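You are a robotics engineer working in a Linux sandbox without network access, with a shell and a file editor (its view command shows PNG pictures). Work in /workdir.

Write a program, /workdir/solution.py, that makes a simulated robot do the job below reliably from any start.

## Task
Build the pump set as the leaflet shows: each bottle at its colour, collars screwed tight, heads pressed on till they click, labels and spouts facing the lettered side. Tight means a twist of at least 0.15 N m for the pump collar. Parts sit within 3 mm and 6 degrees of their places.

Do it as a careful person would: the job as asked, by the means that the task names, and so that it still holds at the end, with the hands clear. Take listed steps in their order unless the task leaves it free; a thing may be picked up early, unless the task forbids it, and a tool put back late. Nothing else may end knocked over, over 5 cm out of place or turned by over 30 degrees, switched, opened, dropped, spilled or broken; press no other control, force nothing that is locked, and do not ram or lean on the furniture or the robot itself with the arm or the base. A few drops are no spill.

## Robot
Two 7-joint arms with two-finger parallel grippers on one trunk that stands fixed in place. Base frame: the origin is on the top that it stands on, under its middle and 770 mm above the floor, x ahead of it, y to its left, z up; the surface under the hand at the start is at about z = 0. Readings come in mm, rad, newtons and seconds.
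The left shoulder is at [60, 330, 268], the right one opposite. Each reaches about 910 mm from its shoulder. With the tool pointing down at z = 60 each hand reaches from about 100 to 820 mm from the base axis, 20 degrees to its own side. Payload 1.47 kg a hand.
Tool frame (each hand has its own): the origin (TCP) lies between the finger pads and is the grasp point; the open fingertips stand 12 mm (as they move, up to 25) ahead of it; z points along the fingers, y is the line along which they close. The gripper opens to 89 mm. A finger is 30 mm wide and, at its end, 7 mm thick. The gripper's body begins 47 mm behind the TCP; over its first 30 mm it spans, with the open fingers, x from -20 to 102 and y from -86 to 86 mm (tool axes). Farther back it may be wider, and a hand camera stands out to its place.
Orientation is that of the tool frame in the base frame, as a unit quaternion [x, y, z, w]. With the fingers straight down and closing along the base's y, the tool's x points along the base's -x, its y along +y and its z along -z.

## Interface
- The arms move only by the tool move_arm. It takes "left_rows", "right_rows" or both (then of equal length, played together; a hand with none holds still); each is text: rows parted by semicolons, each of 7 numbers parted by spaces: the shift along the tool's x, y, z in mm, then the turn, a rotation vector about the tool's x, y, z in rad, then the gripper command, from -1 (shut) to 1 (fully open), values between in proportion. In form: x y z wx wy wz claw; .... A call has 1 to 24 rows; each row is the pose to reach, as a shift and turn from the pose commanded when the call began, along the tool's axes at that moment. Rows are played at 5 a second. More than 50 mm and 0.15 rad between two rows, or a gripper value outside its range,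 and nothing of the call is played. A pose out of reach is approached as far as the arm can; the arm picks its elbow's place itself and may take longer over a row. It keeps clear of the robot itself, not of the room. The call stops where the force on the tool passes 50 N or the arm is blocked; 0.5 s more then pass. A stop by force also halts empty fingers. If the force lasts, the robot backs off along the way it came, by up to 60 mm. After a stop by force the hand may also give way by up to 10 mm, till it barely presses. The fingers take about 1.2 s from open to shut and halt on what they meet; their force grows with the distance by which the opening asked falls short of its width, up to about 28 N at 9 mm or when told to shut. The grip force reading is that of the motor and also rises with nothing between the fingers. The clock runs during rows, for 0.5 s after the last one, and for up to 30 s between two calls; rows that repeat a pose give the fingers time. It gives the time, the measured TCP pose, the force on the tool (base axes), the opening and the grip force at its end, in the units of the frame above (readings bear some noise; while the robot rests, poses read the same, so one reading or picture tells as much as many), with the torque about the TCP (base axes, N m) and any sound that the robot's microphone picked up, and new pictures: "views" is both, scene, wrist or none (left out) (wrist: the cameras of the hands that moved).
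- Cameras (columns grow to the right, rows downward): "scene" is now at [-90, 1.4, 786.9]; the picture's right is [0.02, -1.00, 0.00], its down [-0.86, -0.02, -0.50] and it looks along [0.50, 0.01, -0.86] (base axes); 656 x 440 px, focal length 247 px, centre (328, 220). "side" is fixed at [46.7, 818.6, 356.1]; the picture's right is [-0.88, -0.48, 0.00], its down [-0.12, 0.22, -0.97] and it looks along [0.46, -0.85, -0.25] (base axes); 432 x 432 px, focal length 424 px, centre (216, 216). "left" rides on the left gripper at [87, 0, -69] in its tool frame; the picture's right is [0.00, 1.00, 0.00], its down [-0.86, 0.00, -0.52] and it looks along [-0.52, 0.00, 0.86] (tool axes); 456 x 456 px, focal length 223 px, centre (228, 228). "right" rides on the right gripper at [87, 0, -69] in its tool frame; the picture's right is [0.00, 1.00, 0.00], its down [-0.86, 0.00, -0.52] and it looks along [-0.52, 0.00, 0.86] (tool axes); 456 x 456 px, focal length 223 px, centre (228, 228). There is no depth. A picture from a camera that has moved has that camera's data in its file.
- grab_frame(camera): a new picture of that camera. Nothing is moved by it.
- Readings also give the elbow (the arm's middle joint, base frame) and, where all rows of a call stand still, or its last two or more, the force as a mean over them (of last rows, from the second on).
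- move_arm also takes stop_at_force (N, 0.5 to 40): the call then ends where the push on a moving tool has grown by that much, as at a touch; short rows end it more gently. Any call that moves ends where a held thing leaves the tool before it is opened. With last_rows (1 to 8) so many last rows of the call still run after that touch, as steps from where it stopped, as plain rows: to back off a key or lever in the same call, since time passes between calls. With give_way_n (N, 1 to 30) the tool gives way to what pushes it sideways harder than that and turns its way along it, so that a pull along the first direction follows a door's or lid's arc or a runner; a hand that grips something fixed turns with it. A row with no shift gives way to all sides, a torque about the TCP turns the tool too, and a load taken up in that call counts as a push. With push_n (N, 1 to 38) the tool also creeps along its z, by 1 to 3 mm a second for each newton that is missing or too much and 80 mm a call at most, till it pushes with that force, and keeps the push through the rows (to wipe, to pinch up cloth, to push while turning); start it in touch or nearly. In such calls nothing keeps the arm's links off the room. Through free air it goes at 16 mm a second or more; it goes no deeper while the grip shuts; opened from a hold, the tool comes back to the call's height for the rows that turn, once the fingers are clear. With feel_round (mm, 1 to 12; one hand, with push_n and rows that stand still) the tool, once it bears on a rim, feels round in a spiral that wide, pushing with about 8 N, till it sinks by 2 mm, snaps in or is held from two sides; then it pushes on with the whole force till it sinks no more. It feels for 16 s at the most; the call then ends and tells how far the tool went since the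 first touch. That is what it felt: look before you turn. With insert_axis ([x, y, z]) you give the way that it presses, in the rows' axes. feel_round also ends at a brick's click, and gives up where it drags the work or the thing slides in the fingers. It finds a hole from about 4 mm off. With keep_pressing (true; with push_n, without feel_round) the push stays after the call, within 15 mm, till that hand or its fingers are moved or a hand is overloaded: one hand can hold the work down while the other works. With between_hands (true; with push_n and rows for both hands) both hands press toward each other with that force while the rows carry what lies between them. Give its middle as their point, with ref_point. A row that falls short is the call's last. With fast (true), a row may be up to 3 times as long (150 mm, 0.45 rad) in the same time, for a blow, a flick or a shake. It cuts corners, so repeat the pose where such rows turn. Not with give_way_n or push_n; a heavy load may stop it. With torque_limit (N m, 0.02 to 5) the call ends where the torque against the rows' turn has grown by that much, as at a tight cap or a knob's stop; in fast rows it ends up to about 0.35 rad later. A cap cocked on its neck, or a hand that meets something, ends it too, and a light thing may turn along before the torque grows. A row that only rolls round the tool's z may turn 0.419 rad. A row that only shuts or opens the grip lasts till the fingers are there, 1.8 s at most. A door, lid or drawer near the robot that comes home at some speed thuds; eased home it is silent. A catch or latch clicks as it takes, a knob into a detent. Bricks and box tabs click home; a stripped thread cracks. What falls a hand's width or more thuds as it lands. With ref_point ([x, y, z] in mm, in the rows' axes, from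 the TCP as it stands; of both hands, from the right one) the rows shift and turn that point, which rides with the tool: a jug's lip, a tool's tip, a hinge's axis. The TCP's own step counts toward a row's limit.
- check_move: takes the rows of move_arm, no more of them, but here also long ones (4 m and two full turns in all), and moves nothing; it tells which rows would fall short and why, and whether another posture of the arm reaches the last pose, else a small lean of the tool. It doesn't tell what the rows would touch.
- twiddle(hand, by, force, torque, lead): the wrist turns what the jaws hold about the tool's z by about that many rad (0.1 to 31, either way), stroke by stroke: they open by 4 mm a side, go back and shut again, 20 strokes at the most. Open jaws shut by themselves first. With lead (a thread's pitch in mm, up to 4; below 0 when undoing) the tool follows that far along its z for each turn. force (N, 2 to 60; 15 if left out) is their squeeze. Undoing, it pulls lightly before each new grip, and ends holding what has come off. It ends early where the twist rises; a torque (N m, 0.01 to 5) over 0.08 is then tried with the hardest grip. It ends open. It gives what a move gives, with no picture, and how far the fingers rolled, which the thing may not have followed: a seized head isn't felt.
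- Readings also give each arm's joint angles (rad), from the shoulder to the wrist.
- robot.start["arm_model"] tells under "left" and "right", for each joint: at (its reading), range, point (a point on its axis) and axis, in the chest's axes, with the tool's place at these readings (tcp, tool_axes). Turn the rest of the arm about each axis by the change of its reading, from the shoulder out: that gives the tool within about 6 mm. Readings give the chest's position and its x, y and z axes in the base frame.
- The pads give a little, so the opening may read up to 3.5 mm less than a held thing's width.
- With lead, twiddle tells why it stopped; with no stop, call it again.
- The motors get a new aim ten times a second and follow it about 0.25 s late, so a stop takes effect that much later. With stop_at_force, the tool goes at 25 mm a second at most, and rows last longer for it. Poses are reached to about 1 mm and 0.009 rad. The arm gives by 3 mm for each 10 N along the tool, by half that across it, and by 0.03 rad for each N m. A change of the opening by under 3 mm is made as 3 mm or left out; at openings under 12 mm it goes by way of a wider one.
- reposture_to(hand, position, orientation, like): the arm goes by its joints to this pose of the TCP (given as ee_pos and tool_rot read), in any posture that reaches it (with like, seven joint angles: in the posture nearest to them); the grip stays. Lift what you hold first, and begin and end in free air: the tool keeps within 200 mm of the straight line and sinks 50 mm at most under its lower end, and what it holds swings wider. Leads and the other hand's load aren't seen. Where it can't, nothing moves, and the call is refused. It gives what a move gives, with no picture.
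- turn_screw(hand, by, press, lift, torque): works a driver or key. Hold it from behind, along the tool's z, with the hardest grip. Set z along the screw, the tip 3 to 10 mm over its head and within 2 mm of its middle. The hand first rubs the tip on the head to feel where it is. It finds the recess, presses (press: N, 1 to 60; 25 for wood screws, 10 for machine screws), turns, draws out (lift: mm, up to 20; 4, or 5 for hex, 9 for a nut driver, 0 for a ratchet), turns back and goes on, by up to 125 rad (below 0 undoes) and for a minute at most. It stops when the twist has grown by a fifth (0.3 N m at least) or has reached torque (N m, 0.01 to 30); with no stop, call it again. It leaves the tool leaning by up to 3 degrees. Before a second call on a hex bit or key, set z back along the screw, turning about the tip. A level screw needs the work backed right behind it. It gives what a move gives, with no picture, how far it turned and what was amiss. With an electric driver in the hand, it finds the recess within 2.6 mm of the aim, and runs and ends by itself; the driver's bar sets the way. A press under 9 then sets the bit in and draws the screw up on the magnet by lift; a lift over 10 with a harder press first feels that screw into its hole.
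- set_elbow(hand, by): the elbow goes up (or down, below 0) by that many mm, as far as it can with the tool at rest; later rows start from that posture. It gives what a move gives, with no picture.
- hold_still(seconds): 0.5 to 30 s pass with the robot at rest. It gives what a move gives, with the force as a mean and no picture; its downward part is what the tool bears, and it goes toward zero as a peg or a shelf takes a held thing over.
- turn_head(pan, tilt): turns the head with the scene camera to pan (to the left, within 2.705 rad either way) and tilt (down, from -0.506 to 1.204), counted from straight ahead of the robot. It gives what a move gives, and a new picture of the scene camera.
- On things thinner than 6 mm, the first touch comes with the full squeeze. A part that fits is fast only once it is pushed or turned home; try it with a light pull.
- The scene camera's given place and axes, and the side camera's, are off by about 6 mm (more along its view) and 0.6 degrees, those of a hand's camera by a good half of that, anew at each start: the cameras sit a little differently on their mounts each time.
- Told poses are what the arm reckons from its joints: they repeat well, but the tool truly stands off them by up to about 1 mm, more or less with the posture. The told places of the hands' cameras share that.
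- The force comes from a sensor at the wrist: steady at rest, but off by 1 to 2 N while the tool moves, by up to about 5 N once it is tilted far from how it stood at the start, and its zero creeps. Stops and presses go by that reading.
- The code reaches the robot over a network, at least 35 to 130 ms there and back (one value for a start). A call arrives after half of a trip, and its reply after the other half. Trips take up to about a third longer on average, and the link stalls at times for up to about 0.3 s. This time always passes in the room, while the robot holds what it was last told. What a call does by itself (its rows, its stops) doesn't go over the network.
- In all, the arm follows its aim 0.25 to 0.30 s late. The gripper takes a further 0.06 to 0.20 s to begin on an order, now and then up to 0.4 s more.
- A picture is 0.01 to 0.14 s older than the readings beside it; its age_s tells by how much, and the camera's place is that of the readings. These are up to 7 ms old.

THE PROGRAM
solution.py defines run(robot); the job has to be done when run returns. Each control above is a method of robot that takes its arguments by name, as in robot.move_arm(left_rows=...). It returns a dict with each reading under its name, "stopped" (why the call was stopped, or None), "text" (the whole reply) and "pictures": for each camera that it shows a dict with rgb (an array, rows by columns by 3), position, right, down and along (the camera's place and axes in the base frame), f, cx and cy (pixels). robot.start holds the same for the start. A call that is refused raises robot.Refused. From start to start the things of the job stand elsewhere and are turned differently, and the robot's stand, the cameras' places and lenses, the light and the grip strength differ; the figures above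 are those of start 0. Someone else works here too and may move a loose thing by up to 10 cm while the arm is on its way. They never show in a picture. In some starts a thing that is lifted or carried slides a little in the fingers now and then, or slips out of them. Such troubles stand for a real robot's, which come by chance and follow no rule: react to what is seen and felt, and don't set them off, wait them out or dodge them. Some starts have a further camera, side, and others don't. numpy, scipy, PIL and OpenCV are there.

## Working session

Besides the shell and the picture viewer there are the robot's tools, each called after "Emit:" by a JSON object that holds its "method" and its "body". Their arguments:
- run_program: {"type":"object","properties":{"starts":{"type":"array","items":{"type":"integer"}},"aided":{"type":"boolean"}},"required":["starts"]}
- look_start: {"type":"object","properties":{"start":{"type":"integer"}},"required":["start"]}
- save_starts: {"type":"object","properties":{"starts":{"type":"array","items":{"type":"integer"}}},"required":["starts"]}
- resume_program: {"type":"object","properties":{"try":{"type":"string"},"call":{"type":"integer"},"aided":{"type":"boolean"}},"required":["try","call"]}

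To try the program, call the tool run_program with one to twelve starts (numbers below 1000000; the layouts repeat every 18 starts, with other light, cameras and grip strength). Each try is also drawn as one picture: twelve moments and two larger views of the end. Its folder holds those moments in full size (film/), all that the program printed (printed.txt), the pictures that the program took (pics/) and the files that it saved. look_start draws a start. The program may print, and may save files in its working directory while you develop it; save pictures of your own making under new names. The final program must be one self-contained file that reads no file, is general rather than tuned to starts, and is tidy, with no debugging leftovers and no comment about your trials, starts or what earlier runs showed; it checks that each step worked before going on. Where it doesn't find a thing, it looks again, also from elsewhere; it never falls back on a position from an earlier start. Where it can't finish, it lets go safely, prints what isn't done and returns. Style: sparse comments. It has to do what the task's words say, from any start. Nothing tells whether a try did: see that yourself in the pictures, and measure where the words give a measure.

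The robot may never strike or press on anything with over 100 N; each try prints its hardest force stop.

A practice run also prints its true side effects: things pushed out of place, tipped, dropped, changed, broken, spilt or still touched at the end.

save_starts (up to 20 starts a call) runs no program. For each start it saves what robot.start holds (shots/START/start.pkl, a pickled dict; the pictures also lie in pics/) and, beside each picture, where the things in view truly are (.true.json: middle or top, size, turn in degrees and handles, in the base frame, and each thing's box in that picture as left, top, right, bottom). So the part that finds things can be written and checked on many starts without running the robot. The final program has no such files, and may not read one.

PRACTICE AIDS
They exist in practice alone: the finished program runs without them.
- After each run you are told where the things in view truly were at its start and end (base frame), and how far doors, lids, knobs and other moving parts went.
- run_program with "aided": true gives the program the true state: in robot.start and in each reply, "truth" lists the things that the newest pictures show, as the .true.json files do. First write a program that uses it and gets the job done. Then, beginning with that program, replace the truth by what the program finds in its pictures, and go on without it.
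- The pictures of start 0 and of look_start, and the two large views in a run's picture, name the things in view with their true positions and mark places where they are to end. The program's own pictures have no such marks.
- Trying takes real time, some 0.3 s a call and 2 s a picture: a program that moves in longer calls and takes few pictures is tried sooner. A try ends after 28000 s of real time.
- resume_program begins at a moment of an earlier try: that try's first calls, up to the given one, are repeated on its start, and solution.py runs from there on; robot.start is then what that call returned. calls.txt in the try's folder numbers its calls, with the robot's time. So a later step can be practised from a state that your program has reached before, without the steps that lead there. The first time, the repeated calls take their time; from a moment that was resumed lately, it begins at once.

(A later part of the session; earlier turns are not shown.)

Emit:
{"method": "run_program", "body": {"starts": [241,242,243,244,245,246,247,248,249,250,251,252]}}

```text
start 241: the program ran to its end; ended at 1000 s after 637 calls; force stops 0; side effects: none; picture: runs/053_start241/film.png
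truly, at the start (base frame, mm): pump caddy middle [341.0, 119.0, 20.0], turned -12.0 degrees; teal pump bottle middle [314.0, 377.0, 64.0], turned 25.0 degrees; dip tube pump middle [391.0, -137.0, 81.0], turned -86.0 degrees; purple pump bottle middle [516.0, 415.0, 24.0], turned 29.0 degrees; dip tube pump middle [396.0, -199.0, 81.0], turned -86.0 degrees; orange pump bottle middle [188.0, 361.0, 64.0], turned 71.0 degrees; dip tube pump middle [400.0, -260.0, 81.0], turned -86.0 degrees; pump collar middle [335.0, -109.0, 18.0], turned -118.0 degrees; pump head middle [201.0, -47.0, 11.0], turned -79.0 degrees; pump collar middle [285.0, -223.0, 18.0], turned 38.0 degrees; pump head middle [206.0, -205.0, 19.0], turned 66.0 degrees; pump collar middle [289.0, -310.0, 18.0], turned 112.0 degrees; pump head middle [212.0, -322.0, 19.0], turned -6.0 degrees; leaflet middle [637.0, 153.0, 133.0], turned -81.0 degrees; pump parts rack middle [306.0, -205.0, 56.0], turned -86.0 degrees; bottle board middle [320.0, 341.0, 4.0], turned -83.0 degrees
truly, at the end (base frame, mm): pump caddy middle [341.0, 119.0, 20.0], turned -13.0 degrees; teal pump bottle middle [269.0, 135.0, 68.0], turned -12.0 degrees; dip tube pump middle [269.0, 135.0, 93.0], turned -102.0 degrees; purple pump bottle middle [341.0, 119.0, 68.0], turned -12.0 degrees; dip tube pump middle [342.0, 119.0, 93.0], turned -16.0 degrees; orange pump bottle middle [413.0, 103.0, 68.0], turned -11.0 degrees; dip tube pump middle [413.0, 103.0, 93.0], turned -41.0 degrees; pump collar middle [269.0, 135.0, 120.0], turned 139.0 degrees; pump head middle [410.0, 90.0, 160.0], turned -13.0 degrees; pump collar middle [413.0, 103.0, 120.0], turned 22.0 degrees; pump head middle [266.0, 122.0, 160.0], turned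 -13.0 degrees; pump collar middle [341.0, 119.0, 120.0], turned -64.0 degrees; pump head middle [339.0, 106.0, 161.0], turned -12.0 degrees; sand satin eyeshadow palette lid middle [215.0, -634.0, 205.0], turned to -0.0 degrees (shut 0.0, open 115.0); sand satin eyeshadow palette middle [215.0, -634.0, 197.0], turned -90.0 degrees; striped box lid middle [255.0, -715.0, 377.0], turned -115.0 degrees
truly, parts that move: sand satin eyeshadow palette lid turns from 0 (shut) to 115 (open) degrees: -0 at the start, -0 to -0 on the way, -0 at the end; white drawer unit top drawer slides from 0 (shut) to 250 (open) mm: -0 at the start, -0 to -0 on the way, -0 at the end
The pump set is built.

start 242: the program ran to its end; ended at 781 s after 497 calls; force stops 0; side effects: none; picture: runs/053_start242/film.png
truly, at the start (base frame, mm): pump caddy middle [351.0, 2.0, 20.0], turned -179.0 degrees; teal pump bottle middle [367.0, 290.0, 64.0], turned -82.0 degrees; dip tube pump middle [465.0, -160.0, 81.0], turned -101.0 degrees; purple pump bottle middle [516.0, 370.0, 62.0], turned 49.0 degrees; dip tube pump middle [453.0, -221.0, 81.0], turned -101.0 degrees; orange pump bottle middle [239.0, 334.0, 64.0], turned -120.0 degrees; dip tube pump middle [440.0, -281.0, 81.0], turned -101.0 degrees; pump collar middle [412.0, -116.0, 18.0], turned 164.0 degrees; pump head middle [260.0, -113.0, 19.0], turned -110.0 degrees; pump collar middle [369.0, -204.0, 18.0], turned -101.0 degrees; pump head middle [283.0, -186.0, 19.0], turned -101.0 degrees; pump collar middle [387.0, -268.0, 18.0], turned 12.0 degrees; pump head middle [223.0, -238.0, 19.0], turned -59.0 degrees; pump parts rack middle [365.0, -203.0, 56.0], turned -101.0 degrees; leaflet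 middle [674.0, 182.0, 133.0], turned -86.0 degrees; bottle board middle [367.0, 332.0, 4.0], turned -87.0 degrees
truly, at the end (base frame, mm): pump caddy middle [351.0, 2.0, 20.0], turned -179.0 degrees; teal pump bottle middle [426.0, 3.0, 68.0], turned -178.0 degrees; dip tube pump middle [425.0, 4.0, 93.0], turned -58.0 degrees; purple pump bottle middle [351.0, 2.0, 68.0], turned -178.0 degrees; dip tube pump middle [351.0, 2.0, 93.0], turned -57.0 degrees; orange pump bottle middle [278.0, 1.0, 68.0], turned -179.0 degrees; dip tube pump middle [278.0, 0.0, 93.0], turned -27.0 degrees; pump collar middle [278.0, 1.0, 120.0], turned 99.0 degrees; pump head middle [425.0, 17.0, 160.0], turned -179.0 degrees; pump collar middle [351.0, 2.0, 120.0], turned -152.0 degrees; pump head middle [278.0, 13.0, 160.0], turned -179.0 degrees; pump collar middle [426.0, 3.0, 120.0], turned -62.0 degrees; pump head middle [351.0, 16.0, 160.0], turned -179.0 degrees; sand satin eyeshadow palette lid middle [265.0, -634.0, 205.0], turned to -0.0 degrees (shut 0.0, open 115.0); sand satin eyeshadow palette middle [265.0, -634.0, 197.0], turned -90.0 degrees; hair roller middle [250.0, -554.0, 133.0], turned 180.0 degrees
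truly, parts that move: sand satin eyeshadow palette lid turns from 0 (shut) to 115 (open) degrees: -0 at the start, -0 to -0 on the way, -0 at the end
The pump set is built.

start 243: the program ran to its end; ended at 910 s after 539 calls; force stops 0; side effects: none; picture: runs/053_start243/film.png
truly, at the start (base frame, mm): pump caddy middle [329.0, -22.0, 20.0], turned -140.0 degrees; teal pump bottle middle [362.0, 249.0, 64.0], turned 41.0 degrees; dip tube pump middle [457.0, -241.0, 81.0], turned -89.0 degrees; purple pump bottle middle [490.0, 273.0, 64.0], turned -122.0 degrees; dip tube pump middle [457.0, -303.0, 81.0], turned -89.0 degrees; orange pump bottle middle [173.0, 156.0, 24.0], turned 20.0 degrees; dip tube pump middle [458.0, -365.0, 81.0], turned -89.0 degrees; pump collar middle [381.0, -229.0, 18.0], turned 88.0 degrees; pump head middle [283.0, -243.0, 19.0], turned -89.0 degrees; pump collar middle [385.0, -342.0, 18.0], turned 84.0 degrees; pump head middle [270.0, -148.0, 11.0], turned -137.0 degrees; pump collar middle [405.0, -396.0, 18.0], turned -171.0 degrees; pump head middle [263.0, -452.0, 9.0], turned -5.0 degrees; pump parts rack middle [367.0, -304.0, 56.0], turned -89.0 degrees; hair roller middle [350.0, -654.0, 133.0], turned -180.0 degrees; hair roller middle [300.0, -654.0, 133.0], turned -180.0 degrees
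truly, at the end (base frame, mm): pump caddy middle [328.0, -22.0, 20.0], turned -140.0 degrees; teal pump bottle middle [386.0, 26.0, 68.0], turned -139.0 degrees; dip tube pump middle [386.0, 26.0, 93.0], turned -20.0 degrees; purple pump bottle middle [329.0, -23.0, 68.0], turned -141.0 degrees; dip tube pump middle [329.0, -22.0, 93.0], turned -21.0 degrees; orange pump bottle middle [271.0, -70.0, 68.0], turned -140.0 degrees; dip tube pump middle [271.0, -69.0, 93.0], turned -78.0 degrees; pump collar middle [329.0, -23.0, 120.0], turned 48.0 degrees; pump head middle [378.0, 36.0, 161.0], turned -140.0 degrees; pump collar middle [386.0, 26.0, 120.0], turned 16.0 degrees; pump head middle [262.0, -59.0, 160.0], turned -141.0 degrees; pump collar middle [271.0, -70.0, 120.0], turned -77.0 degrees; pump head middle [320.0, -12.0, 161.0], turned -141.0 degrees; hair roller middle [250.0, -654.0, 133.0], turned -180.0 degrees; hair roller middle [300.0, -654.0, 133.0], turned -180.0 degrees; sand satin eyeshadow palette lid middle [265.0, -734.0, 205.0], turned to -0.0 degrees (shut 0.0, open 115.0)
truly, parts that move: sand satin eyeshadow palette lid turns from 0 (shut) to 115 (open) degrees: -0 at the start, -0 to -0 on the way, -0 at the end
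The pump set is built.

start 244: the program ran to its end; ended at 974 s after 590 calls; force stops 0; side effects: none; picture: runs/053_start244/film.png
truly, at the start (base frame, mm): pump caddy middle [339.0, 101.0, 20.0], turned 67.0 degrees; teal pump bottle middle [333.0, 368.0, 64.0], turned 86.0 degrees; dip tube pump middle [455.0, -138.0, 81.0], turned -90.0 degrees; purple pump bottle middle [475.0, 324.0, 64.0], turned -57.0 degrees; dip tube pump middle [455.0, -200.0, 81.0], turned -90.0 degrees; orange pump bottle middle [229.0, 385.0, 64.0], turned -14.0 degrees; dip tube pump middle [455.0, -262.0, 81.0], turned -90.0 degrees; pump collar middle [363.0, -86.0, 15.0], turned 45.0 degrees; pump head middle [255.0, -103.0, 19.0], turned 179.0 degrees; pump collar middle [390.0, -182.0, 18.0], turned -2.0 degrees; pump head middle [253.0, -189.0, 19.0], turned 117.0 degrees; pump collar middle [399.0, -269.0, 18.0], turned -11.0 degrees; pump head middle [196.0, -335.0, 11.0], turned 39.0 degrees; pump parts rack middle [365.0, -200.0, 56.0], turned -90.0 degrees; leaflet middle [659.0, 160.0, 133.0], turned -94.0 degrees; bottle board middle [349.0, 350.0, 4.0], turned -93.0 degrees
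truly, at the end (base frame, mm): pump caddy middle [339.0, 101.0, 20.0], turned 67.0 degrees; teal pump bottle middle [199.0, 180.0, 56.0], turned 1.0 degrees; dip tube pump middle [455.0, -138.0, 81.0], turned -90.0 degrees; purple pump bottle middle [475.0, 324.0, 64.0], turned -57.0 degrees; dip tube pump middle [455.0, -200.0, 81.0], turned -90.0 degrees; orange pump bottle middle [229.0, 385.0, 64.0], turned -14.0 degrees; dip tube pump middle [455.0, -262.0, 81.0], turned -90.0 degrees; pump collar middle [363.0, -86.0, 15.0], turned 45.0 degrees; pump head middle [255.0, -103.0, 19.0], turned 179.0 degrees; pump collar middle [390.0, -182.0, 18.0], turned -2.0 degrees; pump head middle [253.0, -189.0, 19.0], turned 117.0 degrees; pump collar middle [399.0, -269.0, 18.0], turned -11.0 degrees; pump head middle [196.0, -335.0, 11.0], turned 39.0 degrees; sand satin eyeshadow palette lid middle [265.0, -634.0, 205.0], turned to -0.0 degrees (shut 0.0, open 115.0); sand satin eyeshadow palette middle [265.0, -634.0, 197.0], turned -90.0 degrees; hair roller middle [250.0, -554.0, 133.0], turned 180.0 degrees
truly, parts that move: sand satin eyeshadow palette lid turns from 0 (shut) to 115 (open) degrees: -0 at the start, -0 to -0 on the way, -0 at the end
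Gave up: the teal bottle lies awkwardly.
Not done: the teal bottle in its pocket; the purple bottle in its pocket; the orange bottle in its pocket; the labels to the front; the pump of the teal bottle; the pump of the purple bottle; the pump of the orange bottle; the collar of the teal bottle; tightening the teal bottle's collar; the collar of the purple bottle; tightening the purple bottle's collar; the collar of the orange bottle; tightening the orange bottle's collar; the head of the teal bottle; the head of the purple bottle; the head of the orange bottle; the check of the teal bottle's spout; the check of the purple bottle's spout; the check of the orange bottle's spout.

start 245: the program ran to its end; ended at 1546 s after 863 calls; force stops 0; side effects: none; picture: runs/053_start245/film.png
truly, at the start (base frame, mm): pump caddy middle [312.0, 114.0, 20.0], turned 178.0 degrees; teal pump bottle middle [385.0, 341.0, 64.0], turned 167.0 degrees; dip tube pump middle [475.0, -146.0, 81.0], turned -90.0 degrees; purple pump bottle middle [487.0, 293.0, 64.0], turned 35.0 degrees; dip tube pump middle [475.0, -208.0, 81.0], turned -90.0 degrees; orange pump bottle middle [273.0, 276.0, 64.0], turned -27.0 degrees; dip tube pump middle [476.0, -270.0, 81.0], turned -90.0 degrees; pump collar middle [403.0, -110.0, 18.0], turned -122.0 degrees; pump head middle [236.0, -115.0, 8.0], turned -124.0 degrees; pump collar middle [429.0, -215.0, 18.0], turned 119.0 degrees; pump head middle [275.0, -180.0, 19.0], turned 76.0 degrees; pump collar middle [340.0, -267.0, 18.0], turned 3.0 degrees; pump head middle [273.0, -314.0, 19.0], turned 81.0 degrees; pump parts rack middle [385.0, -208.0, 56.0], turned -90.0 degrees; hair roller middle [350.0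, -554.0, 133.0], turned 180.0 degrees; hair roller middle [300.0, -554.0, 133.0], turned 180.0 degrees
truly, at the end (base frame, mm): pump caddy middle [312.0, 114.0, 20.0], turned 178.0 degrees; teal pump bottle middle [386.0, 112.0, 68.0], turned 179.0 degrees; dip tube pump middle [387.0, 111.0, 93.0], turned -31.0 degrees; purple pump bottle middle [313.0, 115.0, 68.0], turned 178.0 degrees; dip tube pump middle [312.0, 115.0, 93.0], turned -32.0 degrees; orange pump bottle middle [239.0, 118.0, 68.0], turned 178.0 degrees; dip tube pump middle [238.0, 117.0, 93.0], turned -32.0 degrees; pump collar middle [239.0, 118.0, 120.0], turned -62.0 degrees; pump head middle [239.0, 131.0, 160.0], turned 178.0 degrees; pump collar middle [386.0, 112.0, 120.0], turned 156.0 degrees; pump head middle [313.0, 128.0, 160.0], turned 178.0 degrees; pump collar middle [313.0, 115.0, 120.0], turned 50.0 degrees; pump head middle [387.0, 125.0, 160.0], turned 179.0 degrees; sand satin eyeshadow palette lid middle [265.0, -634.0, 205.0], turned to -0.0 degrees (shut 0.0, open 115.0); sand satin eyeshadow palette middle [265.0, -634.0, 197.0], turned -90.0 degrees; hair roller middle [250.0, -554.0, 133.0], turned 180.0 degrees
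truly, parts that move: sand satin eyeshadow palette lid turns from 0 (shut) to 115 (open) degrees: -0 at the start, -0 to -0 on the way, -0 at the end; white drawer unit top drawer slides from 0 (shut) to 250 (open) mm: -0 at the start, -0 to -0 on the way, -0 at the end
The pump set is built.

start 246: the program ran to its end; ended at 810 s after 512 calls; force stops 0; side effects: none; picture: runs/053_start246/film.png
truly, at the start (base frame, mm): pump caddy middle [342.0, 122.0, 20.0], turned -74.0 degrees; teal pump bottle middle [322.0, 362.0, 64.0], turned 58.0 degrees; dip tube pump middle [440.0, -147.0, 81.0], turned -93.0 degrees; purple pump bottle middle [414.0, 369.0, 64.0], turned -70.0 degrees; dip tube pump middle [436.0, -209.0, 81.0], turned -93.0 degrees; orange pump bottle middle [221.0, 298.0, 64.0], turned -107.0 degrees; dip tube pump middle [433.0, -271.0, 81.0], turned -93.0 degrees; pump collar middle [367.0, -111.0, 18.0], turned 126.0 degrees; pump head middle [308.0, -99.0, 19.0], turned -166.0 degrees; pump collar middle [335.0, -196.0, 18.0], turned -160.0 degrees; pump head middle [247.0, -238.0, 19.0], turned 48.0 degrees; pump collar middle [348.0, -266.0, 18.0], turned -93.0 degrees; pump head middle [254.0, -337.0, 8.0], turned 7.0 degrees; pump parts rack middle [347.0, -204.0, 56.0], turned -93.0 degrees; bottle board middle [343.0, 335.0, 4.0], turned -84.0 degrees; hair roller middle [350.0, -554.0, 133.0], turned 180.0 degrees
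truly, at the end (base frame, mm): pump caddy middle [342.0, 122.0, 20.0], turned -74.0 degrees; teal pump bottle middle [323.0, 194.0, 68.0], turned -74.0 degrees; dip tube pump middle [323.0, 193.0, 93.0], turned -134.0 degrees; purple pump bottle middle [343.0, 122.0, 68.0], turned -74.0 degrees; dip tube pump middle [343.0, 122.0, 93.0], turned -104.0 degrees; orange pump bottle middle [363.0, 50.0, 68.0], turned -74.0 degrees; dip tube pump middle [363.0, 50.0, 93.0], turned -46.0 degrees; pump collar middle [363.0, 50.0, 120.0], turned 122.0 degrees; pump head middle [310.0, 190.0, 161.0], turned -74.0 degrees; pump collar middle [343.0, 122.0, 120.0], turned 174.0 degrees; pump head middle [330.0, 118.0, 160.0], turned -74.0 degrees; pump collar middle [323.0, 194.0, 120.0], turned -60.0 degrees; pump head middle [349.0, 47.0, 160.0], turned -75.0 degrees; sand satin eyeshadow palette lid middle [265.0, -634.0, 205.0], turned to -0.0 degrees (shut 0.0, open 115.0); sand satin eyeshadow palette middle [265.0, -634.0, 197.0], turned -90.0 degrees; hair roller middle [250.0, -554.0, 133.0], turned 180.0 degrees
truly, parts that move: sand satin eyeshadow palette lid turns from 0 (shut) to 115 (open) degrees: -0 at the start, -0 to -0 on the way, -0 at the end; white drawer unit top drawer slides from 0 (shut) to 250 (open) mm: -0 at the start, -0 to -0 on the way, -0 at the end
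The pump set is built.

start 247: the program ran to its end; ended at 1074 s after 669 calls; force stops 0; side effects: none; picture: runs/053_start247/film.png
truly, at the start (base frame, mm): pump caddy middle [260.0, 206.0, 20.0], turned -159.0 degrees; teal pump bottle middle [262.0, 363.0, 64.0], turned 141.0 degrees; dip tube pump middle [312.0, -79.0, 81.0], turned -90.0 degrees; purple pump bottle middle [342.0, 378.0, 64.0], turned -137.0 degrees; dip tube pump middle [312.0, -141.0, 81.0], turned -90.0 degrees; orange pump bottle middle [166.0, 426.0, 64.0], turned -99.0 degrees; dip tube pump middle [312.0, -203.0, 81.0], turned -90.0 degrees; pump collar middle [239.0, -31.0, 16.0], turned -142.0 degrees; pump head middle [166.0, -30.0, 19.0], turned -180.0 degrees; pump collar middle [182.0, -188.0, 18.0], turned -179.0 degrees; pump head middle [130.0, -123.0, 19.0], turned -33.0 degrees; pump collar middle [250.0, -229.0, 18.0], turned 148.0 degrees; pump head middle [172.0, -238.0, 19.0], turned 81.0 degrees; leaflet middle [560.0, 155.0, 133.0], turned -92.0 degrees; pump parts rack middle [222.0, -141.0, 56.0], turned -90.0 degrees; bottle board middle [264.0, 392.0, 4.0], turned -87.0 degrees
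truly, at the end (base frame, mm): pump caddy middle [260.0, 206.0, 20.0], turned -159.0 degrees; teal pump bottle middle [330.0, 233.0, 68.0], turned -159.0 degrees; dip tube pump middle [329.0, 233.0, 93.0], turned -38.0 degrees; purple pump bottle middle [260.0, 206.0, 68.0], turned -159.0 degrees; dip tube pump middle [260.0, 207.0, 93.0], turned -40.0 degrees; orange pump bottle middle [191.0, 180.0, 68.0], turned -159.0 degrees; dip tube pump middle [191.0, 179.0, 93.0], turned -126.0 degrees; pump collar middle [260.0, 206.0, 120.0], turned -130.0 degrees; pump head middle [324.0, 245.0, 161.0], turned -159.0 degrees; pump collar middle [330.0, 233.0, 120.0], turned 66.0 degrees; pump head middle [255.0, 219.0, 161.0], turned -159.0 degrees; pump collar middle [191.0, 180.0, 120.0], turned -114.0 degrees; pump head middle [186.0, 192.0, 161.0], turned -159.0 degrees; striped box lid middle [205.0, -665.0, 377.0], turned -115.0 degrees; striped box middle [205.0, -665.0, 325.0], turned -115.0 degrees; sand satin eyeshadow palette lid middle [165.0, -584.0, 205.0], turned to -0.0 degrees (shut 0.0, open 115.0)
truly, parts that move: white drawer unit top drawer slides from 0 (shut) to 250 (open) mm: -0 at the start, -0 to -0 on the way, -0 at the end; sand satin eyeshadow palette lid turns from 0 (shut) to 115 (open) degrees: -0 at the start, -0 to -0 on the way, -0 at the end
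The pump set is built.

start 248: the program ran to its end; ended at 792 s after 515 calls; force stops 0; side effects: none; picture: runs/053_start248/film.png
truly, at the start (base frame, mm): pump caddy middle [323.0, 21.0, 20.0], turned -143.0 degrees; teal pump bottle middle [367.0, 185.0, 64.0], turned 130.0 degrees; dip tube pump middle [460.0, -261.0, 81.0], turned -108.0 degrees; purple pump bottle middle [459.0, 201.0, 64.0], turned 108.0 degrees; dip tube pump middle [441.0, -320.0, 81.0], turned -108.0 degrees; orange pump bottle middle [280.0, 329.0, 24.0], turned -28.0 degrees; dip tube pump middle [422.0, -379.0, 81.0], turned -108.0 degrees; pump collar middle [351.0, -196.0, 18.0], turned 70.0 degrees; pump head middle [280.0, -195.0, 19.0], turned -10.0 degrees; pump collar middle [360.0, -294.0, 18.0], turned -108.0 degrees; pump head middle [212.0, -251.0, 10.0], turned -116.0 degrees; pump collar middle [335.0, -368.0, 18.0], turned -111.0 degrees; pump head middle [249.0, -347.0, 19.0], turned -13.0 degrees; leaflet middle [698.0, 53.0, 133.0], turned -87.0 degrees; pump parts rack middle [355.0, -292.0, 56.0], turned -108.0 degrees; bottle board middle [366.0, 222.0, 4.0], turned -87.0 degrees
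truly, at the end (base frame, mm): pump caddy middle [323.0, 21.0, 20.0], turned -143.0 degrees; teal pump bottle middle [382.0, 66.0, 68.0], turned -143.0 degrees; dip tube pump middle [382.0, 66.0, 93.0], turned -53.0 degrees; purple pump bottle middle [324.0, 21.0, 68.0], turned -143.0 degrees; dip tube pump middle [324.0, 21.0, 93.0], turned -83.0 degrees; orange pump bottle middle [264.0, -22.0, 68.0], turned -143.0 degrees; dip tube pump middle [263.0, -22.0, 93.0], turned -23.0 degrees; pump collar middle [324.0, 21.0, 120.0], turned 151.0 degrees; pump head middle [316.0, 32.0, 160.0], turned -144.0 degrees; pump collar middle [382.0, 66.0, 120.0], turned -128.0 degrees; pump head middle [255.0, -12.0, 160.0], turned -143.0 degrees; pump collar middle [264.0, -22.0, 120.0], turned -2.0 degrees; pump head middle [374.0, 77.0, 160.0], turned -143.0 degrees; hair roller middle [250.0, -654.0, 133.0], turned 180.0 degrees; hair roller middle [300.0, -654.0, 133.0], turned 180.0 degrees; sand satin eyeshadow palette lid middle [265.0, -734.0, 205.0], turned to -0.0 degrees (shut 0.0, open 115.0)
truly, parts that move: sand satin eyeshadow palette lid turns from 0 (shut) to 115 (open) degrees: -0 at the start, -0 to -0 on the way, -0 at the end
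The pump set is built.

start 249: the program ran to its end; ended at 885 s after 516 calls; force stops 0; side effects: none; picture: runs/053_start249/film.png
truly, at the start (base frame, mm): pump caddy middle [349.0, 77.0, 20.0], turned -154.0 degrees; teal pump bottle middle [373.0, 325.0, 64.0], turned -176.0 degrees; dip tube pump middle [455.0, -138.0, 81.0], turned -90.0 degrees; purple pump bottle middle [409.0, 195.0, 24.0], turned 136.0 degrees; dip tube pump middle [455.0, -200.0, 81.0], turned -90.0 degrees; orange pump bottle middle [238.0, 329.0, 64.0], turned 45.0 degrees; dip tube pump middle [455.0, -262.0, 81.0], turned -90.0 degrees; pump collar middle [355.0, -120.0, 18.0], turned 165.0 degrees; pump head middle [226.0, -59.0, 9.0], turned -107.0 degrees; pump collar middle [405.0, -241.0, 18.0], turned -156.0 degrees; pump head middle [339.0, -203.0, 19.0], turned 46.0 degrees; pump collar middle [399.0, -295.0, 18.0], turned -90.0 degrees; pump head middle [320.0, -310.0, 11.0], turned 123.0 degrees; pump parts rack middle [365.0, -200.0, 56.0], turned -90.0 degrees; leaflet middle [690.0, 211.0, 133.0], turned -90.0 degrees; bottle board middle [338.0, 332.0, 4.0], turned -99.0 degrees
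truly, at the end (base frame, mm): pump caddy middle [349.0, 77.0, 20.0], turned -154.0 degrees; teal pump bottle middle [416.0, 110.0, 68.0], turned -154.0 degrees; dip tube pump middle [416.0, 110.0, 93.0], turned -4.0 degrees; purple pump bottle middle [350.0, 77.0, 68.0], turned -154.0 degrees; dip tube pump middle [349.0, 77.0, 93.0], turned -35.0 degrees; orange pump bottle middle [283.0, 45.0, 68.0], turned -154.0 degrees; dip tube pump middle [283.0, 45.0, 93.0], turned -39.0 degrees; pump collar middle [416.0, 110.0, 120.0], turned 112.0 degrees; pump head middle [410.0, 122.0, 161.0], turned -155.0 degrees; pump collar middle [283.0, 45.0, 120.0], turned 124.0 degrees; pump head middle [277.0, 58.0, 160.0], turned -154.0 degrees; pump collar middle [350.0, 77.0, 120.0], turned 6.0 degrees; pump head middle [344.0, 90.0, 160.0], turned -154.0 degrees; sand satin eyeshadow palette lid middle [265.0, -634.0, 205.0], turned to -0.0 degrees (shut 0.0, open 115.0); hair roller middle [250.0, -554.0, 133.0], turned 180.0 degrees; striped box lid middle [305.0, -715.0, 377.0], turned -115.0 degrees
truly, parts that move: sand satin eyeshadow palette lid turns from 0 (shut) to 115 (open) degrees: -0 at the start, -0 to -0 on the way, -0 at the end
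The pump set is built.

start 250: the program ran to its end; ended at 874 s after 516 calls; force stops 0; side effects: none; picture: runs/053_start250/film.png
truly, at the start (base frame, mm): pump caddy middle [309.0, 163.0, 20.0], turned -122.0 degrees; teal pump bottle middle [403.0, 434.0, 64.0], turned -45.0 degrees; dip tube pump middle [486.0, -64.0, 81.0], turned -90.0 degrees; purple pump bottle middle [470.0, 321.0, 61.0], turned -133.0 degrees; dip tube pump middle [486.0, -126.0, 81.0], turned -90.0 degrees; orange pump bottle middle [258.0, 357.0, 64.0], turned 164.0 degrees; dip tube pump middle [486.0, -188.0, 81.0], turned -90.0 degrees; pump collar middle [379.0, -45.0, 18.0], turned 103.0 degrees; pump head middle [298.0, -46.0, 19.0], turned 25.0 degrees; pump collar middle [427.0, -130.0, 18.0], turned -138.0 degrees; pump head middle [312.0, -124.0, 19.0], turned -90.0 degrees; pump collar middle [429.0, -238.0, 16.0], turned 103.0 degrees; pump head middle [325.0, -211.0, 19.0], turned 159.0 degrees; pump parts rack middle [396.0, -125.0, 56.0], turned -90.0 degrees; leaflet middle [669.0, 210.0, 133.0], turned -89.0 degrees; bottle board middle [354.0, 398.0, 4.0], turned -93.0 degrees
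truly, at the end (base frame, mm): pump caddy middle [309.0, 163.0, 20.0], turned -122.0 degrees; teal pump bottle middle [348.0, 226.0, 68.0], turned -122.0 degrees; dip tube pump middle [348.0, 226.0, 93.0], turned -2.0 degrees; purple pump bottle middle [309.0, 162.0, 68.0], turned -122.0 degrees; dip tube pump middle [309.0, 163.0, 93.0], turned -2.0 degrees; orange pump bottle middle [270.0, 101.0, 68.0], turned -122.0 degrees; dip tube pump middle [271.0, 100.0, 93.0], turned -62.0 degrees; pump collar middle [348.0, 226.0, 120.0], turned 118.0 degrees; pump head middle [259.0, 107.0, 160.0], turned -122.0 degrees; pump collar middle [309.0, 162.0, 120.0], turned 1.0 degrees; pump head middle [336.0, 233.0, 161.0], turned -122.0 degrees; pump collar middle [270.0, 101.0, 120.0], turned 102.0 degrees; pump head middle [298.0, 170.0, 161.0], turned -122.0 degrees; sand satin eyeshadow palette lid middle [265.0, -584.0, 205.0], turned to -0.0 degrees (shut 0.0, open 115.0); sand satin eyeshadow palette middle [265.0, -584.0, 197.0], turned -90.0 degrees; striped box lid middle [305.0, -665.0, 377.0], turned -115.0 degrees
truly, parts that move: sand satin eyeshadow palette lid turns from 0 (shut) to 115 (open) degrees: -0 at the start, -0 to -0 on the way, -0 at the end; white drawer unit top drawer slides from 0 (shut) to 250 (open) mm: -0 at the start, -0 to -0 on the way, -0 at the end
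The pump set is built.

start 251: the program ran to its end; ended at 798 s after 474 calls; force stops 0; side effects: none; picture: runs/053_start251/film.png
truly, at the start (base frame, mm): pump caddy middle [290.0, 139.0, 20.0], turned 37.0 degrees; teal pump bottle middle [324.0, 348.0, 64.0], turned 8.0 degrees; dip tube pump middle [401.0, -100.0, 81.0], turned -88.0 degrees; purple pump bottle middle [415.0, 377.0, 64.0], turned 98.0 degrees; dip tube pump middle [403.0, -162.0, 81.0], turned -88.0 degrees; orange pump bottle middle [177.0, 477.0, 24.0], turned -147.0 degrees; dip tube pump middle [404.0, -224.0, 81.0], turned -88.0 degrees; pump collar middle [316.0, -102.0, 18.0], turned -88.0 degrees; pump head middle [220.0, -80.0, 19.0], turned 142.0 degrees; pump collar middle [318.0, -164.0, 18.0], turned -88.0 degrees; pump head middle [233.0, -147.0, 19.0], turned 78.0 degrees; pump collar middle [333.0, -242.0, 18.0], turned -16.0 degrees; pump head middle [263.0, -234.0, 19.0], turned 169.0 degrees; pump parts rack middle [313.0, -164.0, 56.0], turned -88.0 degrees; hair roller middle [300.0, -504.0, 133.0], turned 180.0 degrees; hair roller middle [250.0, -504.0, 133.0], turned 180.0 degrees
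truly, at the end (base frame, mm): pump caddy middle [290.0, 139.0, 20.0], turned 37.0 degrees; teal pump bottle middle [230.0, 95.0, 68.0], turned 37.0 degrees; dip tube pump middle [231.0, 94.0, 93.0], turned -83.0 degrees; purple pump bottle middle [290.0, 139.0, 68.0], turned 37.0 degrees; dip tube pump middle [290.0, 138.0, 93.0], turned 8.0 degrees; orange pump bottle middle [349.0, 183.0, 68.0], turned 37.0 degrees; dip tube pump middle [349.0, 183.0, 93.0], turned -23.0 degrees; pump collar middle [230.0, 95.0, 120.0], turned -123.0 degrees; pump head middle [239.0, 83.0, 160.0], turned 36.0 degrees; pump collar middle [290.0, 139.0, 120.0], turned -137.0 degrees; pump head middle [357.0, 172.0, 160.0], turned 36.0 degrees; pump collar middle [349.0, 183.0, 120.0], turned -87.0 degrees; pump head middle [298.0, 128.0, 160.0], turned 37.0 degrees; sand satin eyeshadow palette lid middle [215.0, -584.0, 205.0], turned to -0.0 degrees (shut 0.0, open 115.0); striped box lid middle [255.0, -665.0, 377.0], turned -115.0 degrees; sand satin eyeshadow palette middle [215.0, -584.0, 197.0], turned -90.0 degrees
truly, parts that move: white drawer unit top drawer slides from 0 (shut) to 250 (open) mm: -0 at the start, -0 to -0 on the way, -0 at the end; sand satin eyeshadow palette lid turns from 0 (shut) to 115 (open) degrees: -0 at the start, -0 to -0 on the way, -0 at the end
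The pump set is built.

start 252: the program ran to its end; ended at 853 s after 529 calls; force stops 0; side effects: none; picture: runs/053_start252/film.png
truly, at the start (base frame, mm): pump caddy middle [366.0, 63.0, 20.0], turned 28.0 degrees; teal pump bottle middle [343.0, 367.0, 64.0], turned 156.0 degrees; dip tube pump middle [455.0, -138.0, 81.0], turned -90.0 degrees; purple pump bottle middle [402.0, 281.0, 64.0], turned -161.0 degrees; dip tube pump middle [455.0, -200.0, 81.0], turned -90.0 degrees; orange pump bottle middle [219.0, 232.0, 24.0], turned 175.0 degrees; dip tube pump middle [455.0, -262.0, 81.0], turned -90.0 degrees; pump collar middle [335.0, -89.0, 16.0], turned 161.0 degrees; pump head middle [268.0, -100.0, 19.0], turned 149.0 degrees; pump collar middle [378.0, -225.0, 18.0], turned -25.0 degrees; pump head middle [281.0, -200.0, 19.0], turned -90.0 degrees; pump collar middle [378.0, -313.0, 16.0], turned -7.0 degrees; pump head middle [264.0, -353.0, 11.0], turned 56.0 degrees; pump parts rack middle [365.0, -200.0, 56.0], turned -90.0 degrees; leaflet middle [674.0, 187.0, 133.0], turned -107.0 degrees; bottle board middle [339.0, 332.0, 4.0], turned -99.0 degrees
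truly, at the end (base frame, mm): pump caddy middle [366.0, 63.0, 20.0], turned 28.0 degrees; teal pump bottle middle [301.0, 30.0, 68.0], turned 29.0 degrees; dip tube pump middle [301.0, 29.0, 93.0], turned -56.0 degrees; purple pump bottle middle [367.0, 63.0, 68.0], turned 28.0 degrees; dip tube pump middle [367.0, 63.0, 93.0], turned -62.0 degrees; orange pump bottle middle [433.0, 97.0, 68.0], turned 28.0 degrees; dip tube pump middle [433.0, 96.0, 93.0], turned -63.0 degrees; pump collar middle [367.0, 63.0, 120.0], turned 138.0 degrees; pump head middle [307.0, 17.0, 160.0], turned 28.0 degrees; pump collar middle [301.0, 30.0, 120.0], turned -101.0 degrees; pump head middle [373.0, 51.0, 160.0], turned 27.0 degrees; pump collar middle [433.0, 97.0, 120.0], turned 13.0 degrees; pump head middle [439.0, 84.0, 161.0], turned 27.0 degrees; sand satin eyeshadow palette lid middle [265.0, -634.0, 205.0], turned to -0.0 degrees (shut 0.0, open 115.0); sand satin eyeshadow palette middle [265.0, -634.0, 197.0], turned -90.0 degrees; hair roller middle [250.0, -554.0, 133.0], turned 180.0 degrees
truly, parts that move: sand satin eyeshadow palette lid turns from 0 (shut) to 115 (open) degrees: -0 at the start, -0 to -0 on the way, -0 at the end
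The pump set is built.
```

View /workdir/runs/053_start244/film.png

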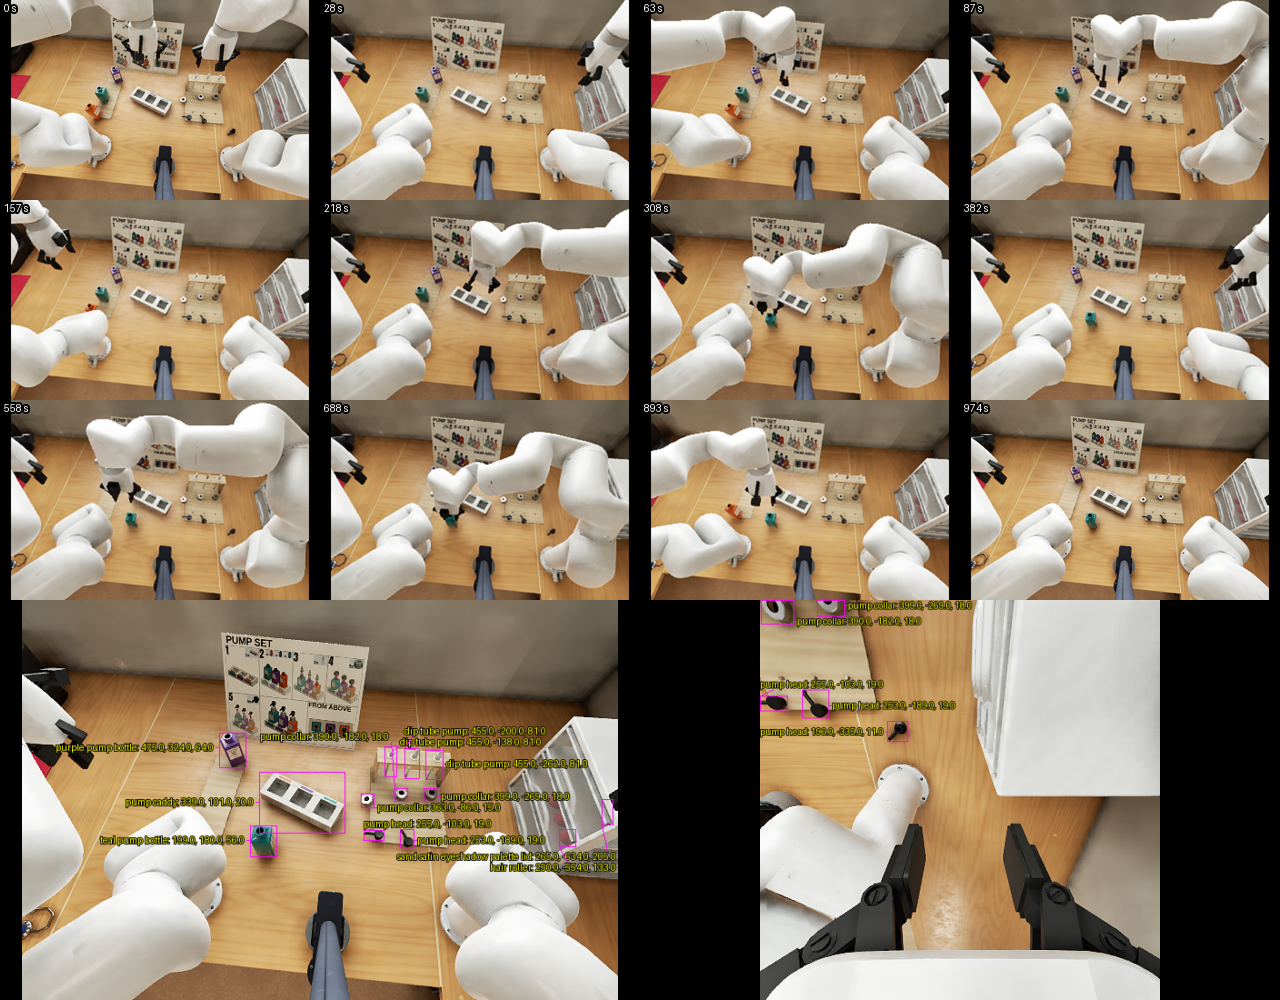

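```bash
cd /workdir; ls runs/053_start244 runs/053_start244/pics | head -40; head -120 runs/053_start244/calls.txt | cut -c1-220
```

```text
runs/053_start244:
calls.txt
film
film.png
pics
printed.txt
solution.py

runs/053_start244/pics:
000_left.json
000_left.png
000_right.json
000_right.png
000_scene.json
000_scene.png
000_side.json
000_side.png
006_left.json
006_left.png
010_left.json
010_left.png
013_left.json
013_left.png
017_left.json
017_left.png
023_right.json
023_right.png
027_right.json
027_right.png
030_right.json
030_right.png
034_right.json
034_right.png
041_left.json
041_left.png
049_left.json
049_left.png
054_left.json
054_left.png
064_right.json
1 2.0 s reposture_to
2 3.9 s reposture_to
3 7.7 s reposture_to
4 8.6 s move_arm
5 8.7 s grab_frame
6 12.0 s reposture_to
7 12.9 s move_arm
8 13.0 s grab_frame
9 15.9 s reposture_to
10 16.8 s move_arm
11 16.9 s grab_frame
12 19.6 s reposture_to
13 20.4 s move_arm
14 20.5 s grab_frame
15 24.0 s reposture_to
16 27.7 s reposture_to
17 28.6 s reposture_to
18 29.5 s move_arm
19 29.6 s grab_frame
20 32.3 s reposture_to
21 33.1 s move_arm
22 33.2 s grab_frame
23 36.1 s reposture_to
24 37.0 s move_arm
25 37.1 s grab_frame
26 40.3 s reposture_to
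27 41.1 s move_arm
28 41.2 s grab_frame
29 43.8 s reposture_to
30 45.7 s reposture_to
31 47.5 s reposture_to
32 49.4 s reposture_to
33 50.2 s move_arm
34 50.4 s grab_frame
35 51.4 s move_arm
36 52.7 s reposture_to
37 55.0 s reposture_to
38 57.2 s reposture_to
39 58.1 s move_arm
40 58.2 s grab_frame
41 61.5 s reposture_to
42 62.7 s reposture_to
43 63.5 s move_arm
44 63.7 s grab_frame
45 65.1 s reposture_to
46 67.5 s reposture_to
47 70.0 s reposture_to
48 72.5 s reposture_to
49 75.8 s reposture_to
50 77.7 s reposture_to
51 78.5 s move_arm
52 78.6 s grab_frame
53 80.9 s reposture_to
54 81.7 s move_arm
55 81.9 s grab_frame
56 84.5 s reposture_to
57 87.0 s reposture_to
58 88.0 s move_arm
59 88.1 s grab_frame
60 119.0 s move_arm
61 120.2 s reposture_to
62 122.8 s reposture_to
63 125.4 s reposture_to
64 127.0 s reposture_to
65 127.1 s grab_frame
66 128.3 s move_arm
67 129.9 s hold_still
68 130.1 s grab_frame
69 131.3 s move_arm
70 133.1 s move_arm
71 134.9 s move_arm
72 136.8 s move_arm
73 137.8 s move_arm
74 139.8 s move_arm
75 140.8 s move_arm
76 143.2 s reposture_to
77 144.8 s move_arm
78 144.9 s grab_frame
79 148.4 s reposture_to
80 149.3 s move_arm
81 149.4 s grab_frame
82 152.6 s reposture_to
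83 153.4 s move_arm
84 153.5 s grab_frame
85 156.2 s reposture_to
86 157.0 s move_arm
87 157.2 s grab_frame
88 160.2 s reposture_to
89 164.4 s reposture_to
90 165.3 s reposture_to
91 166.2 s move_arm
92 166.3 s grab_frame
93 169.2 s reposture_to
94 170.1 s move_arm
95 170.2 s grab_frame
96 173.2 s reposture_to
97 174.0 s move_arm
98 174.1 s grab_frame
99 177.4 s reposture_to
100 178.3 s move_arm
101 178.4 s grab_frame
102 205.6 s reposture_to
103 206.9 s reposture_to
104 207.7 s move_arm
105 207.8 s grab_frame
106 208.9 s move_arm
107 210.0 s reposture_to
108 212.6 s reposture_to
109 213.4 s reposture_to
110 214.3 s move_arm
111 214.4 s grab_frame
112 216.4 s reposture_to
113 218.1 s reposture_to
114 218.9 s move_arm
115 219.1 s grab_frame
116 223.0 s move_arm
117 224.2 s reposture_to
118 226.1 s reposture_to
119 227.9 s reposture_to
120 230.2 s reposture_to
```

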